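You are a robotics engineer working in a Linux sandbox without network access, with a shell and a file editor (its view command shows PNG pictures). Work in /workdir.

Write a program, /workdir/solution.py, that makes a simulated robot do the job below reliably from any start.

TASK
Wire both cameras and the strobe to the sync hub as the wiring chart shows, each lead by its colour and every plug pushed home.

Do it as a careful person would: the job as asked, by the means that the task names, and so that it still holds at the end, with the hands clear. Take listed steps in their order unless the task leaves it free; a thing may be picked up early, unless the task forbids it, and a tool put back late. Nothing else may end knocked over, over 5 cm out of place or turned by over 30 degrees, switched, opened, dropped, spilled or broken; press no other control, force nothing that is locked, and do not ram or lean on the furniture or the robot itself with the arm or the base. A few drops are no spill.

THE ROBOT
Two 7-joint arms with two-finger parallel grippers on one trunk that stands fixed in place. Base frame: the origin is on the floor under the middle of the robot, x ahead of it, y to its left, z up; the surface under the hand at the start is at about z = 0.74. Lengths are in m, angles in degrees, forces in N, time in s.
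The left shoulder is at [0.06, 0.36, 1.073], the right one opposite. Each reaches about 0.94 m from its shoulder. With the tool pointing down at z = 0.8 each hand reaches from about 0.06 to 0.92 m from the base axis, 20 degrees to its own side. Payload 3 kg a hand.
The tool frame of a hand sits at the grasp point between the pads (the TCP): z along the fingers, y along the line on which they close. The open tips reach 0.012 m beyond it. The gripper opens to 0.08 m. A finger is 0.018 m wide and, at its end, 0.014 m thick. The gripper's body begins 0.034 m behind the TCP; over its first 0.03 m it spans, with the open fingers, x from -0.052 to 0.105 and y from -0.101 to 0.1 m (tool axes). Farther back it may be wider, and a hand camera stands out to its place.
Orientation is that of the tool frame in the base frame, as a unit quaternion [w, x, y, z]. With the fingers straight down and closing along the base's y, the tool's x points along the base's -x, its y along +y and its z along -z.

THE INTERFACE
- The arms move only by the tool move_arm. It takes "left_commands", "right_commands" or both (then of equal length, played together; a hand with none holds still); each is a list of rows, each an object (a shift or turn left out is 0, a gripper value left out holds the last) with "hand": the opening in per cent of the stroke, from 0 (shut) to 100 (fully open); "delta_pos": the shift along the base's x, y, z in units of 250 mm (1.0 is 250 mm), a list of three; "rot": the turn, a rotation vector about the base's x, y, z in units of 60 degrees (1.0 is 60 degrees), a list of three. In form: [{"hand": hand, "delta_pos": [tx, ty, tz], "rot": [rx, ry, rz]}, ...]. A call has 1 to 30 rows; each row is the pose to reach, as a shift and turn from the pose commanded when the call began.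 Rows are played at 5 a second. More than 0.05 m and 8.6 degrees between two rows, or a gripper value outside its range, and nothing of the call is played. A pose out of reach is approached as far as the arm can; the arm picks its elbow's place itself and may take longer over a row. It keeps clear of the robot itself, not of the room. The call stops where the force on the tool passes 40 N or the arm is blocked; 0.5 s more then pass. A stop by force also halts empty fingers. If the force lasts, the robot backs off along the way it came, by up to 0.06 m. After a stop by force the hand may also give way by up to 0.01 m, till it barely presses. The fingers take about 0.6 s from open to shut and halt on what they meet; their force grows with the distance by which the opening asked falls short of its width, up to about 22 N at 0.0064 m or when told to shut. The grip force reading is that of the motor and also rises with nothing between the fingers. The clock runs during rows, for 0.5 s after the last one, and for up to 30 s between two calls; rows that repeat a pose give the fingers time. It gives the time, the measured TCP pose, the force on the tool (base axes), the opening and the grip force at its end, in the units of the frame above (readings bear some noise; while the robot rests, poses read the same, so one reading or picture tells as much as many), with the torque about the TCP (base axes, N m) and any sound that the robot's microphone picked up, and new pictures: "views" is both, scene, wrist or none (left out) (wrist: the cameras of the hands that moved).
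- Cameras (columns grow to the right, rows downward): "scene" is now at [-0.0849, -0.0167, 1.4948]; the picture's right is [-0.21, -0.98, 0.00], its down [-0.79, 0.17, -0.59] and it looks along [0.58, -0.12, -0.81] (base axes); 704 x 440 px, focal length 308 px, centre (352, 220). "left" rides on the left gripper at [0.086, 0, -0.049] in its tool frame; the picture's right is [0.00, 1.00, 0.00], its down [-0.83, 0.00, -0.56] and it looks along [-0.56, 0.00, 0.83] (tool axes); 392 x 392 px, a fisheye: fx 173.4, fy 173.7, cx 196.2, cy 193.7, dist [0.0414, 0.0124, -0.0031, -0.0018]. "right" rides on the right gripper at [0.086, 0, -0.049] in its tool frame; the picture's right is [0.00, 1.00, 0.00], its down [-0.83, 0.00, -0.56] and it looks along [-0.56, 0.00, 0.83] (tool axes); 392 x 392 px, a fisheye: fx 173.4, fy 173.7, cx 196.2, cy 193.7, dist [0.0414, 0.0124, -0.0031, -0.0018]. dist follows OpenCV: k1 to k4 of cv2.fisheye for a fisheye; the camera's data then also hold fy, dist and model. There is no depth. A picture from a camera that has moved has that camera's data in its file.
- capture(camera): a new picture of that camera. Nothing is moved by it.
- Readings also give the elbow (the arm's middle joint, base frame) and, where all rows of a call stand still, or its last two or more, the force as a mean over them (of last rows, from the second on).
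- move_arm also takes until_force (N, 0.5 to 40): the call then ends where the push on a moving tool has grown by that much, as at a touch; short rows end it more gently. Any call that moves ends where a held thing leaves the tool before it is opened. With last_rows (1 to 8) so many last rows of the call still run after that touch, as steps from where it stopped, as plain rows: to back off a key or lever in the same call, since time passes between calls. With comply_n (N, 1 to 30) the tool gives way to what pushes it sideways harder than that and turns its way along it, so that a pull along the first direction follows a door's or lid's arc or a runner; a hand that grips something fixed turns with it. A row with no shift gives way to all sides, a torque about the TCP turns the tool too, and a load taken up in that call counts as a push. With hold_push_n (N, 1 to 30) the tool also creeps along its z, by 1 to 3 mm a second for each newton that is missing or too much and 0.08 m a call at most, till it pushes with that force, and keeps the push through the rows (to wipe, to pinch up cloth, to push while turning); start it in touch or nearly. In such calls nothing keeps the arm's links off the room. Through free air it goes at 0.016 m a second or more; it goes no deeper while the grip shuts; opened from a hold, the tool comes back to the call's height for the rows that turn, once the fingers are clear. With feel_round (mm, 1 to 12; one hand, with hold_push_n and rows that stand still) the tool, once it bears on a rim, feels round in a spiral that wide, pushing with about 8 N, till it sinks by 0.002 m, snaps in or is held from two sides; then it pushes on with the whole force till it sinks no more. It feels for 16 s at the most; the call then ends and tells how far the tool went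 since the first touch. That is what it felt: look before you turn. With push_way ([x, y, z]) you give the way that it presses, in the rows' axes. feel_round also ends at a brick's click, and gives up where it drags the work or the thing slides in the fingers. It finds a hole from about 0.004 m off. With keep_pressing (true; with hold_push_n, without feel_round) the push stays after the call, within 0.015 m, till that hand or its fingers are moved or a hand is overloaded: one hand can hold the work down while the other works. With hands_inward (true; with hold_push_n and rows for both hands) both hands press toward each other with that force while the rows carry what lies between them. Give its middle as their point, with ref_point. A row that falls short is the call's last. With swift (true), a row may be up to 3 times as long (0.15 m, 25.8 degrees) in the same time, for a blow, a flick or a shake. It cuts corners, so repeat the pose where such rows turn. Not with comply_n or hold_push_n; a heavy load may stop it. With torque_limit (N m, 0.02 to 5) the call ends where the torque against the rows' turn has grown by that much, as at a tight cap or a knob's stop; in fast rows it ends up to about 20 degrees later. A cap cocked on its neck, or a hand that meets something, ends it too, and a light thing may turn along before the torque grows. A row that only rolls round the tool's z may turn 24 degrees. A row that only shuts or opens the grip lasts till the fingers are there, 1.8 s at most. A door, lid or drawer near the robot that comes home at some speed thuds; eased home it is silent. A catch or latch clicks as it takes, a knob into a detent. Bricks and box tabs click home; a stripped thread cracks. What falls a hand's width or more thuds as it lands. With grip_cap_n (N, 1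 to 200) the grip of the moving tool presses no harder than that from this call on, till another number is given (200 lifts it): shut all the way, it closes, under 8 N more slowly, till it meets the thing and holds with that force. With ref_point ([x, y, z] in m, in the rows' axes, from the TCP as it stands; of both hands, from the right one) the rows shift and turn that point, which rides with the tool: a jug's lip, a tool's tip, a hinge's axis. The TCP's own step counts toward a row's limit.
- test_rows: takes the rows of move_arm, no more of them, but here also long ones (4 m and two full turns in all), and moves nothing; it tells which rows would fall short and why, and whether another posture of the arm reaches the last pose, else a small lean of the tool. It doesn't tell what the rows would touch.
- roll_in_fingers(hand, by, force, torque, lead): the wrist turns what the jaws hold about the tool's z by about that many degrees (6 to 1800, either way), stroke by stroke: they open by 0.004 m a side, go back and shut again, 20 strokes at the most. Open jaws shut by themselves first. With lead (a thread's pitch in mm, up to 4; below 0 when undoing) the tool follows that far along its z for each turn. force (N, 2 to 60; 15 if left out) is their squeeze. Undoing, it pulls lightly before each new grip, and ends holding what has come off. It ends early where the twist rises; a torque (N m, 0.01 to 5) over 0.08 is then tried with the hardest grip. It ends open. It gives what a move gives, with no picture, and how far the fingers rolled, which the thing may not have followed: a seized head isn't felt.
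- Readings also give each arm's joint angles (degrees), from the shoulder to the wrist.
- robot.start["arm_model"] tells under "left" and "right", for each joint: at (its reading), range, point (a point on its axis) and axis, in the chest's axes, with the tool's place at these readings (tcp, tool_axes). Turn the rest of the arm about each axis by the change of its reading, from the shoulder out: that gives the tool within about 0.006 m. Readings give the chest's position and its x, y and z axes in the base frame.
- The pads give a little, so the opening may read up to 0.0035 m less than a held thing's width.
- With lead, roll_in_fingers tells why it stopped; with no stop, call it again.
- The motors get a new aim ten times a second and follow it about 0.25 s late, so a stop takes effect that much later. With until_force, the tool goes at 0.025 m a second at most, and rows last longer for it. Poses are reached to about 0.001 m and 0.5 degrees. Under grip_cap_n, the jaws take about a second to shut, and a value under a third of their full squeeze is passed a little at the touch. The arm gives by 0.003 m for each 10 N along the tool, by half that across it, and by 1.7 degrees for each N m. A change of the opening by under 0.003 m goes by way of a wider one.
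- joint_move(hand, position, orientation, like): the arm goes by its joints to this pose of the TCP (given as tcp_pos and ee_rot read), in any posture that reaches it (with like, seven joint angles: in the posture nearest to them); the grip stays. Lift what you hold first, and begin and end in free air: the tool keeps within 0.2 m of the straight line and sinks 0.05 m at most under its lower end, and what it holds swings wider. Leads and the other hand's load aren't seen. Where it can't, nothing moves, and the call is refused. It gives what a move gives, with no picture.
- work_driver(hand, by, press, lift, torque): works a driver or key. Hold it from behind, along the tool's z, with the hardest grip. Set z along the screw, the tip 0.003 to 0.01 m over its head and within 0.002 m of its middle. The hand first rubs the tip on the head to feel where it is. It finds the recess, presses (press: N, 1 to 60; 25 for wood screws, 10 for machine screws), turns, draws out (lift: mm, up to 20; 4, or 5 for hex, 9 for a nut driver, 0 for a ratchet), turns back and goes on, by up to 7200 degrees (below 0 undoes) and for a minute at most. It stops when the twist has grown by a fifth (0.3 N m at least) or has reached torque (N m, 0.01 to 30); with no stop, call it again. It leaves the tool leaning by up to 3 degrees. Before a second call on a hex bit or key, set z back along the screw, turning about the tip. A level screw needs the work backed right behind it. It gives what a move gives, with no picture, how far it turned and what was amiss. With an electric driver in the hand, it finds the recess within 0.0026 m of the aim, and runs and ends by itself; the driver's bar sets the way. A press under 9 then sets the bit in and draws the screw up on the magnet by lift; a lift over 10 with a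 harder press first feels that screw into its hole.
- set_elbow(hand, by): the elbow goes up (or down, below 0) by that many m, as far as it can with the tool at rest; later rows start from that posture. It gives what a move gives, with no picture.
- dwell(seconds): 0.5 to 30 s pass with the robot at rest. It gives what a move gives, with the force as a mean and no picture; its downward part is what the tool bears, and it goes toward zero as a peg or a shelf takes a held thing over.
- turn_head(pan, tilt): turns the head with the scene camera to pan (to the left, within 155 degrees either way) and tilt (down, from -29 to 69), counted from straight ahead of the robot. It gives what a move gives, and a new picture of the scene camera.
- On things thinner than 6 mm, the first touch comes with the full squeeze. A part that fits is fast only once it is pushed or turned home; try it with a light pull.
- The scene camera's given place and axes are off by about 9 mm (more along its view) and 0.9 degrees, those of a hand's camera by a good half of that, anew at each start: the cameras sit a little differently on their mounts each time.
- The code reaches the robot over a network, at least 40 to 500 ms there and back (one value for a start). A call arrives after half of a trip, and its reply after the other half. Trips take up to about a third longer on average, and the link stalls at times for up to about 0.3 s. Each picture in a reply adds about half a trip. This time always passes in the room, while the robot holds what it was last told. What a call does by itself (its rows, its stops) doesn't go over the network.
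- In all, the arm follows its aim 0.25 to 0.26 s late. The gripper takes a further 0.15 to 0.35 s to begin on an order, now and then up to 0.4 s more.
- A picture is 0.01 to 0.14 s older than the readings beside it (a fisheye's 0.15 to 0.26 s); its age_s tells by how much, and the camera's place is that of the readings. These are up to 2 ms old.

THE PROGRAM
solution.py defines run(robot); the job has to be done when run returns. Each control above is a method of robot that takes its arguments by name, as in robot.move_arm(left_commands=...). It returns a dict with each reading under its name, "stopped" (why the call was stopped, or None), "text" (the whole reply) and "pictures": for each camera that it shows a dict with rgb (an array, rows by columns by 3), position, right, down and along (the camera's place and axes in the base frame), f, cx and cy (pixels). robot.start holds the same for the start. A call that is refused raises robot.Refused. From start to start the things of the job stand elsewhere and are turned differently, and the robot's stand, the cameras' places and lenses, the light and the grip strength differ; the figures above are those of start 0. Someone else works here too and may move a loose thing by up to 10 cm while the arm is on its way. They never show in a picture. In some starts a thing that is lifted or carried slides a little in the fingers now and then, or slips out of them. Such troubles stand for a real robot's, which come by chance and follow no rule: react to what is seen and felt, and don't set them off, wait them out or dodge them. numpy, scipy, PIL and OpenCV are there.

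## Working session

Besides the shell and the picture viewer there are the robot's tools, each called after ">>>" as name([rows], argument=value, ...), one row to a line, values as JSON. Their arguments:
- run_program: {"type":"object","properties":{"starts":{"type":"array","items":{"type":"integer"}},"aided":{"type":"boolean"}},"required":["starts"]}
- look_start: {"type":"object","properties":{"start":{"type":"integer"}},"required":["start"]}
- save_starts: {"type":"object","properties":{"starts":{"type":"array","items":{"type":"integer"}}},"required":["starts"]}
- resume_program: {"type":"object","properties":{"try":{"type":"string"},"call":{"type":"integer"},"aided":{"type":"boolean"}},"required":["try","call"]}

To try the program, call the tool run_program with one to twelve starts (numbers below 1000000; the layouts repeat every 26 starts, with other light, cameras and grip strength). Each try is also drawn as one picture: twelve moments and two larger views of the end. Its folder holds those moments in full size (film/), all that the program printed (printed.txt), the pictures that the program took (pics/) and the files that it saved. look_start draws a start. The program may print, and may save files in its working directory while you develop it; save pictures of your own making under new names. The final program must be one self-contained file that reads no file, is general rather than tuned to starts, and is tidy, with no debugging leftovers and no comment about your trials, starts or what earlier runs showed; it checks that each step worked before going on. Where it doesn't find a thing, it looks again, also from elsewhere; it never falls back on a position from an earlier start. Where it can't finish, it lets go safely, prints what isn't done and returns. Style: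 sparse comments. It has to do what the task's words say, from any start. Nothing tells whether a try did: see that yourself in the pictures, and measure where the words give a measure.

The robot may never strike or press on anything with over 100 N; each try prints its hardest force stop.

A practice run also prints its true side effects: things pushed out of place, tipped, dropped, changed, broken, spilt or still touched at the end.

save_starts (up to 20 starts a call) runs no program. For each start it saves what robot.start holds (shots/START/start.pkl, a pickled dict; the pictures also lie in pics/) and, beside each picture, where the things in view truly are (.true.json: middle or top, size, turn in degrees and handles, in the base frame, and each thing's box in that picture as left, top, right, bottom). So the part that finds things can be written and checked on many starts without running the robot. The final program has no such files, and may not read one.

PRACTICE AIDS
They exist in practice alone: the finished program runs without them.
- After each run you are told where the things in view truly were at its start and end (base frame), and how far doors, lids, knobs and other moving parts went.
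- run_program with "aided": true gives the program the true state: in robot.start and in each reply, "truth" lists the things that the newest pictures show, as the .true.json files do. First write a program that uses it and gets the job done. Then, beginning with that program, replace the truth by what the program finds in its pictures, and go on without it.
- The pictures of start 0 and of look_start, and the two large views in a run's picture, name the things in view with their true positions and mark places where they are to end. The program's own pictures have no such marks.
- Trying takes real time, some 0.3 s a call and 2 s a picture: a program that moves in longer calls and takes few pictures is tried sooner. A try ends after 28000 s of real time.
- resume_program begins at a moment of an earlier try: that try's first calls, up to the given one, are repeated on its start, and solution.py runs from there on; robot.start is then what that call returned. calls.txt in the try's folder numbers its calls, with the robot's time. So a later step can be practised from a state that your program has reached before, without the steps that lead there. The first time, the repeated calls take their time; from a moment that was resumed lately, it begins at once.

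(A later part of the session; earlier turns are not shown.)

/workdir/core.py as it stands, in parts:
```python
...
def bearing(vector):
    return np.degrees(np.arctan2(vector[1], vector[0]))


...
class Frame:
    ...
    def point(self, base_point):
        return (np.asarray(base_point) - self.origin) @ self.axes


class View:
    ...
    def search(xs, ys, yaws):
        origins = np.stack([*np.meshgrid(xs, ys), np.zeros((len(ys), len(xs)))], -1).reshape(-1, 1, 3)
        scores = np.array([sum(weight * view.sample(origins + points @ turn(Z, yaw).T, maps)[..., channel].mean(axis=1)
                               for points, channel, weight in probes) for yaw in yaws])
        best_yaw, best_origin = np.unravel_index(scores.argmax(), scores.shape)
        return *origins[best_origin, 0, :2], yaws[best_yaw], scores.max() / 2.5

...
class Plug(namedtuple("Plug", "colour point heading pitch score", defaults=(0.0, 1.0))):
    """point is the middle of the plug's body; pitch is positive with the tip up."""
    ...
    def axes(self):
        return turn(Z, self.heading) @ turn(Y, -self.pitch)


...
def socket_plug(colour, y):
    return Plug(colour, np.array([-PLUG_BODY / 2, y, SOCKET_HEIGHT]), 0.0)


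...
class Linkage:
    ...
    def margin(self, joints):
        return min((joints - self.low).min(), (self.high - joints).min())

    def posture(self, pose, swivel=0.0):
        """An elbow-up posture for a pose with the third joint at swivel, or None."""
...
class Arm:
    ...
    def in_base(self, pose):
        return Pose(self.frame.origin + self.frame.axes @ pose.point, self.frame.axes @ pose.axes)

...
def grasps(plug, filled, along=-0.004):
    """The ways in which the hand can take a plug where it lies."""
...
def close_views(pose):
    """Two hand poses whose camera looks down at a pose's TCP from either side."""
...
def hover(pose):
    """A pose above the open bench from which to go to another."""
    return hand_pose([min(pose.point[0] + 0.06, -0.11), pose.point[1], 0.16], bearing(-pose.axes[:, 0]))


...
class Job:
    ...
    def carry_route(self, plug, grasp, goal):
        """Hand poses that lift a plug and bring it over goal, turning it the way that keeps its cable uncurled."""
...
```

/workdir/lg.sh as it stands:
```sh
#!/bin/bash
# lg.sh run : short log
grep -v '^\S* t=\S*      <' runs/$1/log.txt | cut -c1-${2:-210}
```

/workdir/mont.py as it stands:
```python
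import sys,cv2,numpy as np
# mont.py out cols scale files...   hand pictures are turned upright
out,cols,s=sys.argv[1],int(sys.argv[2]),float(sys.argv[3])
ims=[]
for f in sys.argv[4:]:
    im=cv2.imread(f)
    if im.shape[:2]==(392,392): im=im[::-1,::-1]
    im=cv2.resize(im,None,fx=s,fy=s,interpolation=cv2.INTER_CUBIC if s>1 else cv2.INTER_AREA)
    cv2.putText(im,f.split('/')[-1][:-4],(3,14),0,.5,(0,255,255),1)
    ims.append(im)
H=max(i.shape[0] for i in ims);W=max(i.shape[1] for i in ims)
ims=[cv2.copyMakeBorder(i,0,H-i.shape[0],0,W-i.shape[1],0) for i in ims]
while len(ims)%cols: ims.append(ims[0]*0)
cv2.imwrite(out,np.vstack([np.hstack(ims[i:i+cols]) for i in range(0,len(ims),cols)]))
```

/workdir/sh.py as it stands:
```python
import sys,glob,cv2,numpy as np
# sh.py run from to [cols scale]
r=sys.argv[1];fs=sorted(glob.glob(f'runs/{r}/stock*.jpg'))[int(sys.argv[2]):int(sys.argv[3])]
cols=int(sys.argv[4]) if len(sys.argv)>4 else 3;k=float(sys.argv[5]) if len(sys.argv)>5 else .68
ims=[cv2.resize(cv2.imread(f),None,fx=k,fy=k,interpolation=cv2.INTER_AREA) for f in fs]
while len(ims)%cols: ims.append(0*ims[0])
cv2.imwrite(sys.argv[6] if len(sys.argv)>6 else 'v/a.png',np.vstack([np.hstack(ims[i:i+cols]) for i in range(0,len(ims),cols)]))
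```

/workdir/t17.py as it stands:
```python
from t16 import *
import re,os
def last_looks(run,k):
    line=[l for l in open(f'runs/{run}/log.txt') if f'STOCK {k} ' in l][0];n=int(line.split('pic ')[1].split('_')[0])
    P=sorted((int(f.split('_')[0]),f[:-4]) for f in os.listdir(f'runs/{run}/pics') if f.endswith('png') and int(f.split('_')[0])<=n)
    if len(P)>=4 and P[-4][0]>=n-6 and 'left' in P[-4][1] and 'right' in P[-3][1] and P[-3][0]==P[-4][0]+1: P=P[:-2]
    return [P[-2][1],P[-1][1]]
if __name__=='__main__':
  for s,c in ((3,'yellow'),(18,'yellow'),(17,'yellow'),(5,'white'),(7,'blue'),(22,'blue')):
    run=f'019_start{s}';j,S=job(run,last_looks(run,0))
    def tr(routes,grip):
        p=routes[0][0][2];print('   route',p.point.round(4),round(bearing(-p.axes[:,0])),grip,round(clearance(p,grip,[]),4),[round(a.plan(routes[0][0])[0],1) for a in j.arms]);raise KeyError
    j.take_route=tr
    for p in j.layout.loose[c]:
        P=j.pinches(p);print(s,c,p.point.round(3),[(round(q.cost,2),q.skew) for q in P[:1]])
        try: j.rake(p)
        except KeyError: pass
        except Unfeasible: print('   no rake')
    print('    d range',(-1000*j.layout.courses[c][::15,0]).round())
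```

View /workdir/v/a.png

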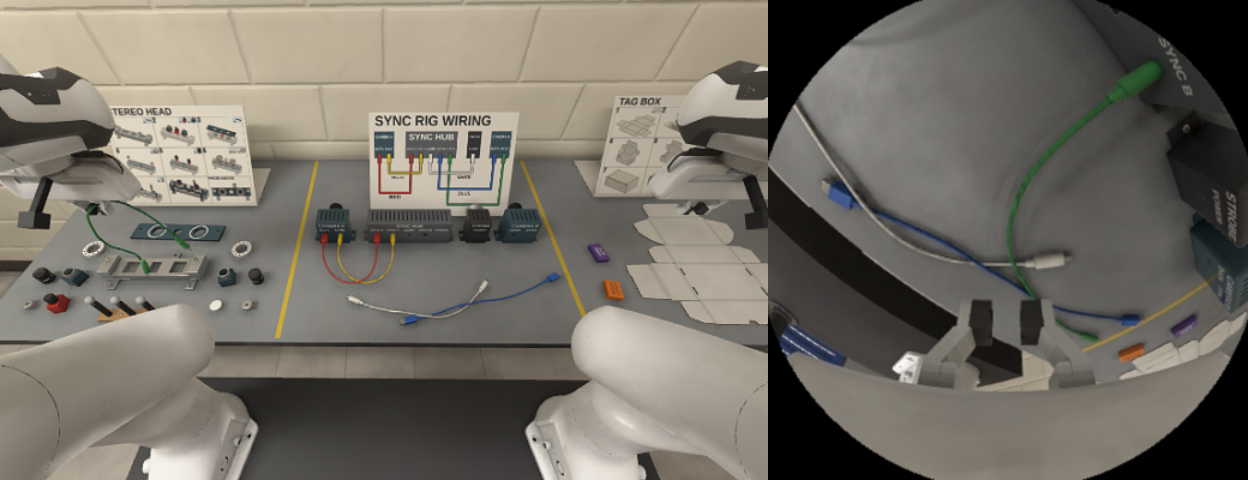

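View /workdir/v/b.png

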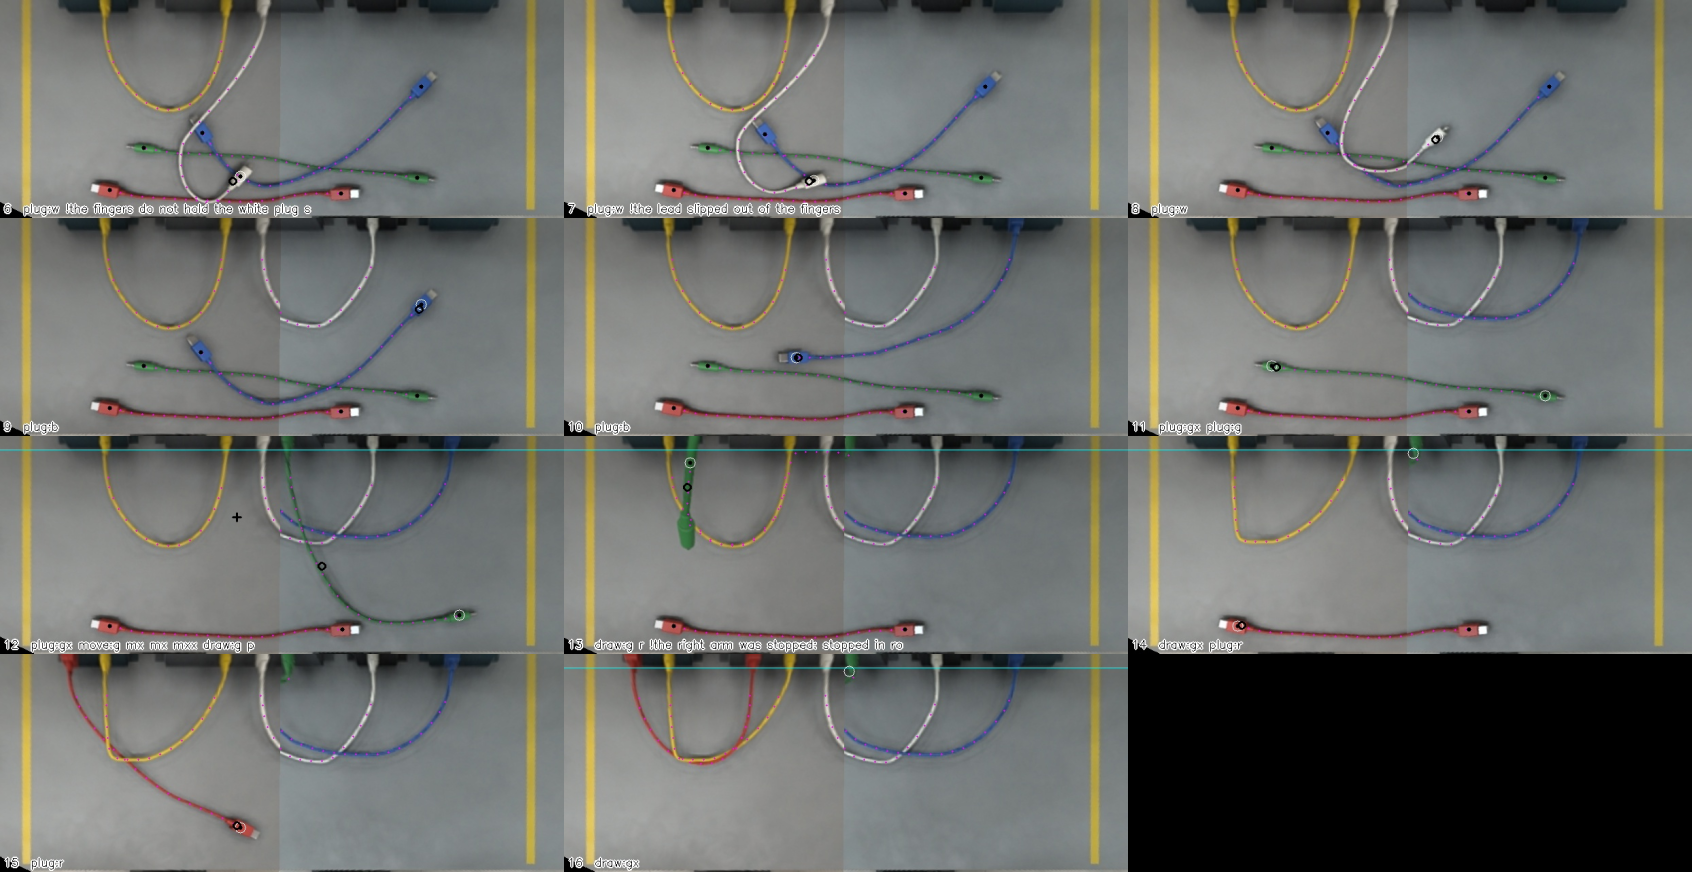

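```bash
cd /workdir && ./lg.sh 021_start20 170 | grep -E 'STOCK|MISSING|text|TROUBLE|pinch|rake|move_plug' | grep -v snap | head -60; python sh.py 021_start20 0 15 3 0.68 v/b.png; for s in 2 13 19; do ./lg.sh 021_start$s 260 | grep -B3 -A2 'passed its' | cut -c1-260; echo; done; grep -h 'fell short' runs/021*/log.txt | cut -c1-260
```

```text
[33 t=62] STOCK 0 home 0 7.9s pic 041_right
[33 t=62] pinch yellow P([-0.0664  0.016   0.012 ] yaw-19) 0.056176914536239776 P([-0.24   0.116  0.015] yaw-79)
[45 t=115]    text heard: thud, thud
[53 t=130] STOCK 1 home 0 11.6s pic 068_right
[53 t=130]      MISSING red
[53 t=130] pinch yellow P([-0.246   0.0908  0.012 ] yaw-41) 0.013999999999999999 P([-0.17    0.2108  0.015 ] yaw-41)
[73 t=185] STOCK 2 home 0 8.8s pic 093_right
[73 t=185]      MISSING red
[73 t=185] pinch yellow P([-0.086  0.088  0.012] yaw-37) 0.026094010767585024 P([-0.2   -0.012  0.015] yaw-67)
[94 t=242] STOCK 3 home 0 8.2s pic 118_right
[94 t=242]      MISSING red
[94 t=242] pinch white P([-0.106 -0.204  0.012] yaw91) 0.013999999999999999 P([-0.25  -0.164  0.015] yaw91)
[114 t=296] STOCK 4 home 0 8.2s pic 142_right
[114 t=296]      MISSING red
[114 t=296] pinch blue P([-0.0559 -0.2627  0.0138] yaw-26) 0.04156452676216031 P([-0.2526 -0.3227  0.0168] yaw-76)
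[134 t=358] STOCK 5 home 0 7.9s pic 165_right
[134 t=358]      MISSING red
[157 t=423] STOCK 6 home 1 7.8s pic 191_right
[157 t=423]      MISSING red
[180 t=490] STOCK 7 home 2 8.4s pic 216_right
[180 t=490]      MISSING red
[203 t=562] STOCK 8 home 3 7.9s pic 242_right
[203 t=562]      MISSING red
[226 t=630] STOCK 9 home 4 7.3s pic 267_right
[226 t=630]      MISSING red
[249 t=692] STOCK 10 home 5 7.6s pic 291_right
[249 t=692]      MISSING red
[272 t=761] STOCK 11 home 6 6.4s pic 316_right
[272 t=761]      MISSING red
[295 t=825] STOCK 12 home 7 7.3s pic 340_right
[295 t=825]      MISSING red
[318 t=890] STOCK 13 home 8 6.3s pic 365_right
[318 t=890]      MISSING red
[175 t=451] pinch yellow P([-0.184  -0.0812  0.012 ] yaw159) 0.013999999999999999 P([-0.23   -0.0812  0.015 ] yaw159)
[179 t=468]   centred by [-1.8 -4.7  0. ]
[181 t=474]   down left P([-0.1858 -0.0859  0.012 ] yaw159) open 0.0135 off [0.7 0.3 0.3]
[182 t=475]    stopped move_arm stopped in row 1 (left hand): the force on the tool passed its limit at 40 N (the readings are from after the stop); the commanded pose is now the mea
[183 t=479] lay_down left P([-0.23   -0.0812  0.015 ] yaw159)
[191 t=496] STOCK 9 home 3 5.0s pic 226_right
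--
[285 t=739] pinch blue P([-0.1152 -0.024   0.012 ] yaw68) 0.013999999999999999 P([-0.23  -0.044  0.015] yaw68)
[289 t=751]   centred by [-0.  0.  0.]
[291 t=758]   down right P([-0.1152 -0.024   0.012 ] yaw68) open 0.0146 off [0.  1.5 0.2]
[292 t=759]    stopped move_arm stopped in row 1 (right hand): the force on the tool passed its limit at 40 N (the readings are from after the stop); the commanded pose is now the me
[293 t=766] lay_down right P([-0.23  -0.044  0.015] yaw68)
[305 t=786] STOCK 15 home 6 6.8s pic 348_right

[37 t=60] pinch yellow P([-0.1027  0.082   0.012 ] yaw65) 0.017343578383495564 P([-0.25   0.142  0.015] yaw75)
[41 t=73]   centred by [-0.9  0.4  0. ]
[43 t=78]   down right P([-0.1036  0.0824  0.012 ] yaw65) open 0.0177 off [1.9 2.2 0.1]
[44 t=79]    stopped move_arm stopped in row 1 (right hand): the force on the tool passed its limit at 40 N (the readings are from after the stop); the commanded pose is now the me
[45 t=88] lay_down right P([-0.25   0.142  0.015] yaw75)
[53 t=101] STOCK 1 home 0 5.4s pic 065_right

[112 t=290] pinch white P([-0.146 -0.02   0.012] yaw88) 0.013999999999999999 P([-0.2   -0.12   0.015] yaw88)
[116 t=304]   centred by [-0.  0.  0.]
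[118 t=310]   down right P([-0.146 -0.02   0.012] yaw88) open 0.0141 off [ 0.3 -0.4  0.3]
[119 t=311]    stopped move_arm stopped in row 1 (right hand): the force on the tool passed its limit at 40 N (the readings are from after the stop); the commanded pose is now the me
[119 t=311]   TROUBLE pinch the fingers do not hold just the white cable P([-0.146 -0.02   0.012] yaw88) pic 144_right
[129 t=328] STOCK 5 home 2 8.1s pic 158_right

[542 t=1405]   TROUBLE press_again the left arm fell short pic 579_right
[357 t=882]   TROUBLE press_again the right arm fell short pic 348_right
[523 t=1333]   TROUBLE press_again the left arm fell short pic 518_right
```

View /workdir/v/b.png

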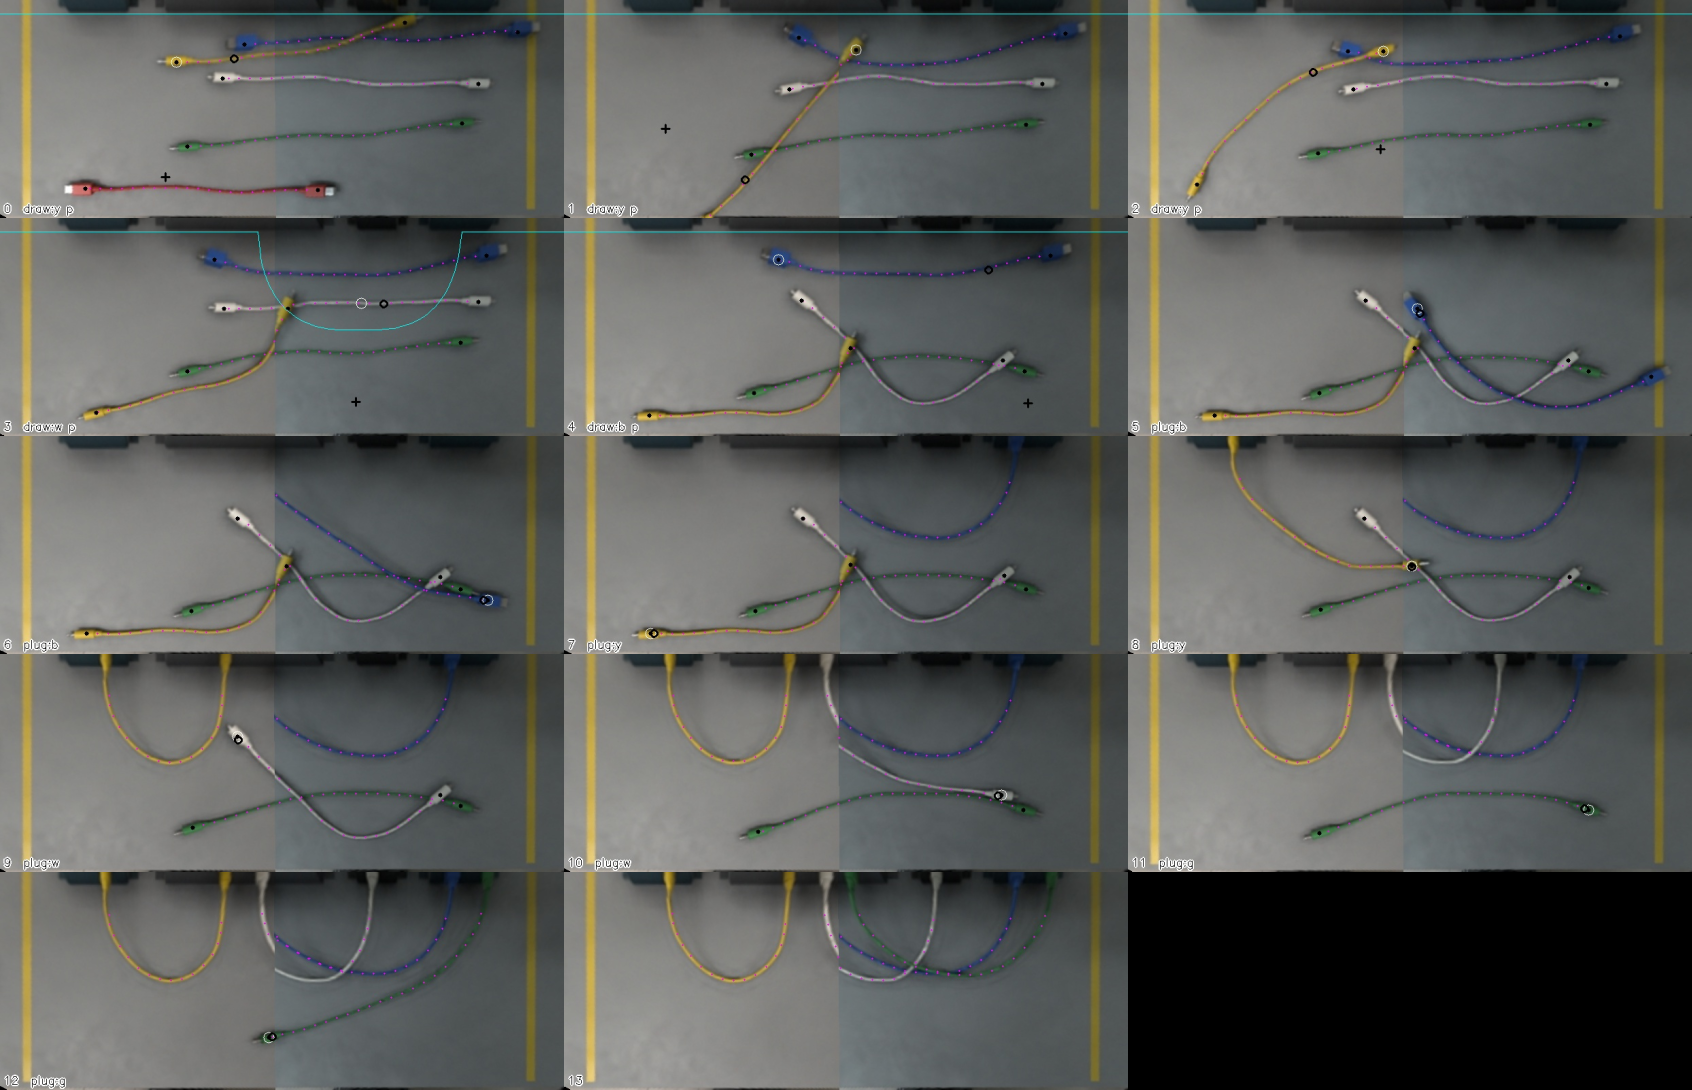

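```bash
cd /workdir && ./lg.sh 021_start13 200 | grep -B12 -A3 'did not go' ; echo; ./lg.sh 021_start24 200 | grep -B9 -A1 'did not go'; echo;  ./lg.sh 021_start3 200 | grep -B3 -A2 'fell short'; ./lg.sh 021_start2 200 | grep -B3 -A2 'fell short'; ./lg.sh 021_start5 200 | grep -B3 -A2 'fell short'; echo; grep -h -B3 'slipped\|squarely\|in the way' runs/021*/log.txt | grep -v '^\S* t=\S*      <' | cut -c1-230
```

```text
[125 t=288]    text heard: snap
[125 t=288]    press {'feel_round': 4} True [ 4.9 -0.4  0.2]
[125 t=288]   push True off [ 1.4 -1.  -0.9] open 0.0107
[131 t=296] STOCK 5 home 3 4.2s pic 159_right
[131 t=296] plug_in <yellow [-0.154 -0.07   0.006] h-90 p0 s1.12>
[137 t=309]   sight <yellow [-0.1524 -0.0702  0.0074] h-84 p-2 s0.98> err(along,across,up) [-1.2  0.6  0.4] h -2.3 p 0.9
[140 t=317]   gripped right 0.0104 G(f1 l6 [-0.0034  0.      0.0122])
[144 t=343]    stopped move_arm stopped in row 4 (right hand): the held thing left the tool; the commanded pose is now the measured one
[144 t=343]    press {'feel_round': 4} False [13.9 -2.1  4. ]
[145 t=360]    press {'feel_round': 7} False [ 6.8 -2.5 14. ]
[145 t=360]   push False off [ 8.3 -5.1 18.1] open 0.0
[146 t=362] lay_down right P([-0.2134  0.045   0.0182] yaw180)
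[150 t=376]   TROUBLE plug_in the yellow plug did not go home pic 165_right
[154 t=383] STOCK 6 home 4 4.1s pic 186_right
[154 t=383] draw_out <blue [-0.088 -0.374  0.006] h-70 p0 s1.19> .
[154 t=383] pinch blue P([-0.1393 -0.242   0.012 ] yaw108) 0.013999999999999999 P([-0.22  -0.282  0.015] yaw108)

[377 t=928] lay_down right P([-0.18   0.188  0.015] yaw76)
[385 t=940] STOCK 18 home 7 3.7s pic 432_right
[385 t=940] plug_in <green [-0.188 -0.004  0.006] h110 p0 s0.94>
[391 t=953]   sight <green [-0.1891 -0.0046  0.0068] h114 p3 s0.86> err(along,across,up) [-1.4  0.3  0.6] h -0.9 p 4.7
[394 t=961]   gripped left 0.0104 G(f1 l6 [-0.0047  0.      0.0119])
[398 t=979]    press {'feel_round': 4} False [8.3 0.5 3.7]
[399 t=986]    press {'feel_round': 7} False [1.1 1.  0.6]
[399 t=986]   push False off [-5.3  1.7  3.3] open 0.0103
[400 t=988] lay_down left P([-0.1997 -0.09    0.0179] yaw180)
[404 t=1006]   TROUBLE plug_in the green plug did not go home pic 438_left
[408 t=1012] STOCK 19 home 7 3.3s pic 456_right

[348 t=863]    press {} False [ 0.4  0.4 -0.4]
[350 t=867] press_again <yellow [-0.0145  0.045   0.04  ] h0 p0 s1.00>
[355 t=878]    press {} False [ 0.4  0.5 -0.1]
[357 t=882]   TROUBLE press_again the right arm fell short pic 348_right
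[357 t=882] press_again <red [-0.0145  0.09    0.04  ] h0 p0 s1.00>
[362 t=892]    press {} False [0.1 0.2 0. ]
[532 t=1377]    press {} False [ 0.3 -0.  -0.1]
[534 t=1383] press_again <blue [-0.0145 -0.293   0.04  ] h0 p0 s1.00>
[540 t=1400]    press {} False [ 0.4 -0.7  0. ]
[542 t=1405]   TROUBLE press_again the left arm fell short pic 579_right
[546 t=1412] STOCK 25 home 10 2.4s pic 600_right
[548 t=1420] FINAL red [-13.2 236.5  40. ] 0 0
[514 t=1313]    press {} False [ 0.1 -0.7  0.1]
[516 t=1317] press_again <red [-0.0145  0.09    0.04  ] h0 p0 s1.00>
[521 t=1328]    press {} False [ 0.1 -0.   0.1]
[523 t=1333]   TROUBLE press_again the left arm fell short pic 518_right
[523 t=1333] press_again <yellow [-0.0145  0.193   0.04  ] h0 p0 s1.00>
[528 t=1343]    press {} False [ 0.2 -0.   0. ]

[139 t=368] plug_in <white [-0.24   0.006  0.006] h-40 p0 s1.08>
[145 t=381]   sight <white [-0.2388  0.0103  0.0125] h-40 p4 s0.89> err(along,across,up) [-1.4 -0.7  2.6] h 9.9 p 0.3
[148 t=389]   TROUBLE shut_on the fingers do not hold the white plug squarely left 0.0001 P([-0.2478  0.0168  0.0256] yaw-40) F [-0.9  1.4  4.1] [ 66.3  25.1  -9.  147.1 -17.3  -1.6  35.9] pic 176_left
--
[163 t=420]   gripped left 0.0113 G(f0 l6 [0.001  0.     0.0126])
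[164 t=428]    stopped move_arm stopped in row 12 (left hand): the held thing left the tool; the commanded pose is now the measured one
[164 t=428]    text heard: thud
[164 t=428]   TROUBLE carry the lead slipped out of the fingers left 0.0 P([-0.1536 -0.0867  0.0788] yaw-39) F [ 0.6 -0.3  0.9] [ 65.4  29.7  -8.4 120.6   4.9  24.4  14.9] pic 192_left
--
[196 t=471] plug_in <white [-0.234 -0.05   0.007] h130 p0 s0.92>
[202 t=483]   sight <white [-0.2318 -0.0529  0.0091] h127 p-0 s0.84> err(along,across,up) [-0.5  0.2  2.2] h -0.2 p 2.6
[204 t=490]   TROUBLE set_down something is in the way at the white plug left 0.0197 P([-0.2299 -0.0568  0.0234] yaw-53) F [-0.  -1.   1.5] [ 47.3  26.6   2.7 135.8  -4.   23.    0.4] P([-0.2294 -0.056   0.0197] yaw-53) pic 238_le
--
[125 t=316] draw_out <white [-0.07   0.058  0.002] h0 p0 s1.00> .
[125 t=316] pinch white P([-0.154 -0.036  0.012] yaw-134) 0.013999999999999999 P([-0.25  -0.056  0.015] yaw-134)
[129 t=328]   centred by [-6.4  6.3  0. ]
[131 t=333]   TROUBLE set_down something is in the way at the white cable left 0.0135 P([-0.1598 -0.0299  0.0234] yaw-134) F [ 0.4  0.  -0.3] [ 47.4  28.9   2.4 133.2  -3.7  18.1 -81.1] P([-0.1604 -0.0297  0.012 ] yaw-134) pic 157
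--
[205 t=503] plug_in <yellow [-0.226 -0.02   0.006] h-100 p0 s1.11>
[211 t=516]   sight <yellow [-0.2258 -0.0187  0.0065] h-98 p-2 s0.95> err(along,across,up) [0.1 1.  0.4] h 1.1 p -2.0
[213 t=522]   TROUBLE set_down something is in the way at the yellow plug left 0.019 P([-0.2253 -0.0156  0.0281] yaw-98) F [-0.3  1.4  1.6] [ 49.6  23.6   5.3 144.9   4.2   8.5 -47.5] P([-0.2253 -0.015   0.0174] yaw-98) pic 247_le
--
[397 t=1010]   centred by [-12.8 -11.2   0. ]
[400 t=1016]   down right P([-0.1102 -0.0432  0.012 ] yaw131) open 0.0177 off [-0.1  2.   4.3]
[402 t=1027]    stopped move_arm stopped in row 11 (right hand): the held thing left the tool; the commanded pose is now the measured one
[402 t=1027]   TROUBLE carry the lead slipped out of the fingers right 0.0 P([-0.1607 -0.1514  0.0551] yaw121) F [-0.4  0.2  0.1] [ 23.2  24.6   0.4 133.   -0.3  22.2 -97.3] pic 447_right
```

```bash
cd /workdir && cat > st.py <<'EOF'
import re,glob,sys,collections
import numpy as np
R=collections.defaultdict(list)
for f in sorted(glob.glob(f'runs/{sys.argv[1]}/log.txt')):
    col=z=None;n=0
    for l in open(f):
        m=re.search(r'sight <(\w+)',l)
        if m: col=m.group(1);e=re.search(r'up\) \[(.*?)\]',l);ez=float(e.group(1).split()[2]) if e else 0
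        m=re.search(r'gripped \w+ (\S+) G\(f\d l(\d+) \[(.*?)\]',l)
        if m: z=1000*float(m.group(3).split()[2])+ez;n=0
        if "press {'feel" in l: n+=1
        m=re.search(r'push (\w+)',l)
        if m and z: R[{'red':'usb','blue':'usb','white':'white'}.get(col,'jack')].append((round(z,1),n if m.group(1)=='True' else 'F'));z=None
        if 'slipped' in l and z: R[{'red':'usb','blue':'usb','white':'white'}.get(col,'jack')].append((round(z,1),'S'));z=None
for k,v in R.items(): print(k,len(v),' '.join(f'{a}:{b}' for a,b in sorted(v,key=lambda t:t[0])))
EOF
python st.py '02[01]*'; grep -h 'press {}' runs/021*/log.txt | awk '{print $0}' | sed 's/.*\[//;s/\]//' | awk '{print $1}' | sort -n | uniq -c | tr '\n' ';'
```

```text
white 31 7.7:1 7.8:1 7.9:1 7.9:1 8.1:1 8.2:1 8.3:1 8.7:1 8.8:1 8.9:1 9.0:1 9.0:1 9.2:1 9.9:1 10.1:1 10.1:1 10.1:1 10.1:1 10.8:1 10.8:1 11.2:1 11.2:1 11.3:1 11.3:1 11.3:1 11.6:1 11.7:1 11.9:1 12.1:1 13.1:1 13.8:S
jack 63 7.4:1 7.7:1 7.9:1 7.9:1 8.0:1 8.1:2 8.1:1 8.2:1 8.3:1 8.3:1 8.4:2 8.5:1 8.6:1 8.6:1 8.6:1 8.9:1 8.9:1 8.9:1 8.9:1 9.1:1 9.2:1 9.2:1 9.3:1 9.3:1 9.3:1 9.4:1 9.4:1 9.4:1 9.5:1 9.5:1 9.6:1 9.6:1 9.6:1 9.6:2 9.7:2 9.7:1 9.8:1 9.9:1 10.0:1 10.0:1 10.2:1 10.3:1 10.3:1 10.3:1 10.6:1 10.6:2 10.7:1 10.8:1 10.8:1 11.0:1 11.0:2 11.1:1 11.2:1 11.4:1 11.7:1 11.8:1 12.1:1 12.3:1 12.4:1 12.5:F 12.6:F 12.7:1 13.3:1
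usb 59 6.1:1 6.3:1 6.5:1 6.8:1 6.9:1 7.3:1 7.3:1 7.3:1 7.3:1 7.3:1 7.4:1 7.4:1 7.4:1 7.5:1 7.5:1 7.6:1 7.7:1 7.7:1 7.8:1 7.8:1 7.9:1 7.9:1 7.9:1 7.9:1 8.0:1 8.0:1 8.0:1 8.0:1 8.1:1 8.1:1 8.1:1 8.5:1 8.5:1 8.5:1 8.6:1 8.6:1 8.6:1 8.6:1 8.6:1 8.6:1 8.7:1 8.7:1 8.7:1 8.7:1 8.8:1 8.8:1 9.0:1 9.0:1 9.0:1 9.1:1 9.2:1 9.2:1 9.4:1 9.4:1 9.6:1 9.7:1 10.4:1 10.8:1 11.4:1
     23 0.1;     26 0.2;     23 0.3;     13 0.4;      4 0.5;      1 0.7;      1 0.8;      1 1.2;      1 1.6;      1 1.7;      1 2.1;      1 3.8;
```

```bash
cd /workdir && cat > t23.py <<'EOF'
from t20 import *
run='021_start0';j,S=job(run,last_looks(run,10));L=j.layout
arm=j.arms[1];lk=arm.linkage
print(lk.low,lk.high)
def best(pose):
    out=[]
    for sw in (-50,-25,0,25,50,75):
        q=lk.posture(arm.in_base(pose),sw)
        out.append('  --  ' if q is None else f'{lk.margin(q):4.0f}j{1+np.argmin(np.minimum(q-lk.low,lk.high-q))}')
    return ' '.join(out)
for pt in ([-0.19,-0.376,.006],[-.244,-.316,.006]):
    plug=Plug('green',np.array(pt),-80.)
    for g in grasps(plug,L.filled):
        pose=g.pose(plug);goal=socket_plug('green',-.337);goal=goal._replace(point=goal.point-.025*X)
        P=[hover(pose),*close_views(pose),pose,*j.carry_route(plug,g,goal)[::2],g.pose(goal)]
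        print(pt,g.flipped)
        for p in P: print('   ',p.point.round(3),round(bearing(-p.axes[:,0])),best(p))
EOF
python t23.py
```

```text
[-164.  -99. -164.    6. -164.  -33. -209.] [164.  99. 164. 174. 164. 179. 119.]
[-0.19, -0.376, 0.006] False
    [-0.131 -0.372  0.16 ] -80   12j4   11j4   11j4   11j4   12j4   15j4
    [-0.212 -0.452  0.105] -80    3j4    2j4    2j4    2j4    3j4    5j4
    [-0.143 -0.44   0.105] -80   12j4   12j4   12j4   12j4   12j4   12j4
    [-0.191 -0.372  0.015] -80    4j7    4j4   -5j7   -6j7   -9j7   --  
    [-0.191 -0.372  0.075] -80    3j4    3j4    3j4    2j4    2j4    1j4
    [-0.142 -0.36   0.075] -53    7j4    7j4    8j4   10j4   11j4   15j4
    [-0.093 -0.348  0.075] -27   18j4   14j4   15j4   16j4   19j4   22j4
    [-0.044 -0.337  0.075] 0   27j4   24j4   22j4   24j4   27j4   30j4
    [-0.044 -0.337  0.049] 0   31j4   27j4   24j4   27j4   30j4   21j2
[-0.19, -0.376, 0.006] True
    [-0.131 -0.372  0.16 ] 100   12j4   11j4   11j4   11j4   12j4   15j4
    [-0.169 -0.292  0.105] 100    4j4    3j4    3j4    3j4    4j4    6j4
    [-0.238 -0.304  0.105] 100   -6j4   -8j4   -9j4   -8j4   -6j4   -3j4
    [-0.191 -0.372  0.015] 100   15j6    4j4   16j4   15j4   15j4   --  
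    [-0.191 -0.372  0.075] 100    3j4    3j4    3j4    2j4    2j4    1j4
    [-0.142 -0.36   0.075] 127    7j4    7j4    8j4   10j4   11j4   15j4
    [-0.093 -0.348  0.075] 153   13j7   14j4   15j4   16j4   19j4   22j4
    [-0.044 -0.337  0.075] 180  -15j7    1j7   22j4   24j4   27j4   30j4
    [-0.044 -0.337  0.049] 180   -5j7  -12j7   22j7   27j4   30j4   21j2
[-0.244, -0.316, 0.006] False
    [-0.185 -0.312  0.16 ] -80    3j4    1j4    0j4    1j4    3j4    6j4
    [-0.266 -0.392  0.105] -80   -8j4  -10j4  -12j4  -10j4   -8j4   -5j4
    [-0.197 -0.38   0.105] -80    1j4   -0j4   -1j4   -0j4    1j4    4j4
    [-0.245 -0.312  0.015] -80   -4j7   -5j4   11j4    9j4    1j6   --  
    [-0.245 -0.312  0.075] -80  -10j7   -6j7   -6j4   -9j4   -9j4   -6j4
    [-0.178 -0.32   0.075] -53    3j4    3j4    3j4    3j4    4j4    6j4
    [-0.111 -0.328  0.075] -27   14j4   11j4   11j4   13j4   16j4   19j4
    [-0.044 -0.337  0.075] 0   27j4   24j4   22j4   24j4   27j4   30j4
    [-0.044 -0.337  0.049] 0   31j4   27j4   24j4   27j4   30j4   21j2
[-0.244, -0.316, 0.006] True
    [-0.185 -0.312  0.16 ] 100    3j4    1j4    0j4    1j4    3j4    6j4
    [-0.223 -0.232  0.105] 100   -2j4   -4j4   -5j4   -4j4   -2j4    1j4
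    [-0.292 -0.244  0.105] 100  -13j4  -16j4  -17j4  -16j4  -13j4  -11j4
    [-0.245 -0.312  0.015] 100   -1j4   -5j4   11j4    9j4    1j6   --  
    [-0.245 -0.312  0.075] 100   -4j4   -5j4   -6j4   -9j4   -9j4   -6j4
    [-0.178 -0.32   0.075] 127    3j4    3j4    3j4    3j4    4j4    6j4
    [-0.111 -0.328  0.075] 153   14j4   11j4   11j4   13j4   16j4   19j4
    [-0.044 -0.337  0.075] 180  -15j7    1j7   22j4   24j4   27j4   30j4
    [-0.044 -0.337  0.049] 180   -5j7  -12j7   22j7   27j4   30j4   21j2
```

```bash
cd /workdir && cat > solution.py <<'EOF'
def run(robot):
    def go(dz,hand,n,hold=2):
        rows=[{"hand":hand,"delta_pos":[0,0,dz*(i+1)/n/.25]} for i in range(n)]
        r=robot.move_arm(left_commands=rows+rows[-1:]*hold)
        robot.capture(camera='left');print(dz,hand,r['left_tcp_pos'],r['left_opening'],r['left_force'],r['stopped'])
    go(0,0,1)
    go(-0.039,0,10)
    go(0,17.5,1)
    go(0.02,17.5,2)
    go(0.08,17.5,3)
    go(0,40,1)
    go(0,70,1)
    go(0.03,70,2)
EOF
```

```text
(no output)
```

>>> resume_program(try="021_start0", call=222, aided=true)

```text
start 0: the program ran to its end; ended at 608 s after 16 calls; force stops 2, the hardest at 40 N; side effects: none; picture: runs/022_start0/film.png
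truly, at the start (base frame, m): red lead middle [0.305, -0.132, 0.743]; red plug middle [0.294, 0.041, 0.747], turned 4.0 degrees; red plug middle [0.316, -0.305, 0.747], turned -176.0 degrees; green lead middle [0.434, -0.247, 0.744]; green plug middle [0.507, -0.057, 0.746], turned -22.0 degrees; green plug middle [0.382, -0.443, 0.746], turned 165.0 degrees; white lead middle [0.421, -0.067, 0.744]; white plug middle [0.371, 0.112, 0.746], turned 16.0 degrees; white plug middle [0.496, -0.236, 0.747], turned -147.0 degrees; blue lead middle [0.451, -0.217, 0.743]; blue plug middle [0.421, -0.02, 0.747], turned -9.0 degrees; blue plug middle [0.497, -0.415, 0.747], turned -174.0 degrees; yellow lead middle [0.441, 0.007, 0.744]; yellow plug middle [0.464, 0.179, 0.746], turned -6.0 degrees; yellow plug middle [0.387, -0.157, 0.746], turned 151.0 degrees; wiring chart middle [0.749, -0.148, 0.873], turned -90.0 degrees
truly, at the end (base frame, m): red lead middle [0.444, 0.11, 0.767]; red plug middle [0.532, 0.185, 0.78], turned -90.0 degrees; red plug middle [0.532, 0.038, 0.78], turned -90.0 degrees; green lead middle [0.343, -0.229, 0.746]; green plug middle [0.405, -0.041, 0.746], turned 149.0 degrees; green plug middle [0.361, -0.426, 0.746], turned 21.0 degrees; white lead middle [0.33, -0.091, 0.746]; white plug middle [0.355, 0.087, 0.747], turned -20.0 degrees; white plug middle [0.4, -0.24, 0.747], turned -121.0 degrees; blue lead middle [0.351, -0.248, 0.744]; blue plug middle [0.303, -0.052, 0.747], turned 15.0 degrees; blue plug middle [0.426, -0.432, 0.747], turned -144.0 degrees; yellow lead middle [0.444, 0.065, 0.766]; yellow plug middle [0.533, 0.141, 0.78], turned -90.0 degrees; yellow plug middle [0.533, -0.007, 0.78], turned -90.0 degrees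; wiring chart middle [0.749, -0.148, 0.873], turned -90.0 degrees
0 0 [0.4343, -0.0752, 0.796] 0.0 [-0.1, 1.3, -0.1] None
-0.039 0 [0.4349, -0.076, 0.757] 0.0 [-0.2, 0.2, 0.0] None
0 17.5 [0.4349, -0.076, 0.757] 0.0141 [-0.7, 0.8, 0.0] None
0.02 17.5 [0.4345, -0.076, 0.7767] 0.0141 [-0.1, 0.3, 0.9] None
0.08 17.5 [0.4349, -0.0757, 0.857] 0.0141 [0.5, -0.8, -0.4] None
0 40 [0.4349, -0.0757, 0.857] 0.0317 [-0.2, -0.1, -0.5] None
0 70 [0.4349, -0.0757, 0.857] 0.0558 [-0.4, -0.1, -0.8] None
0.03 70 [0.4346, -0.0757, 0.8865] 0.0558 [-0.2, 0.4, -0.2] None
```

```bash
cd /workdir && ls runs/022_start0/pics | grep png | tr '\n' ' '; grep -n 'stop' runs/022_start0/calls.txt | head; python mont.py v/a.png 4 1.0 $(ls runs/022_start0/pics/*left.png | tail -8)
```

```text
266_left.png 268_left.png 270_left.png 272_left.png 274_left.png 276_left.png 278_left.png 280_left.png 
```

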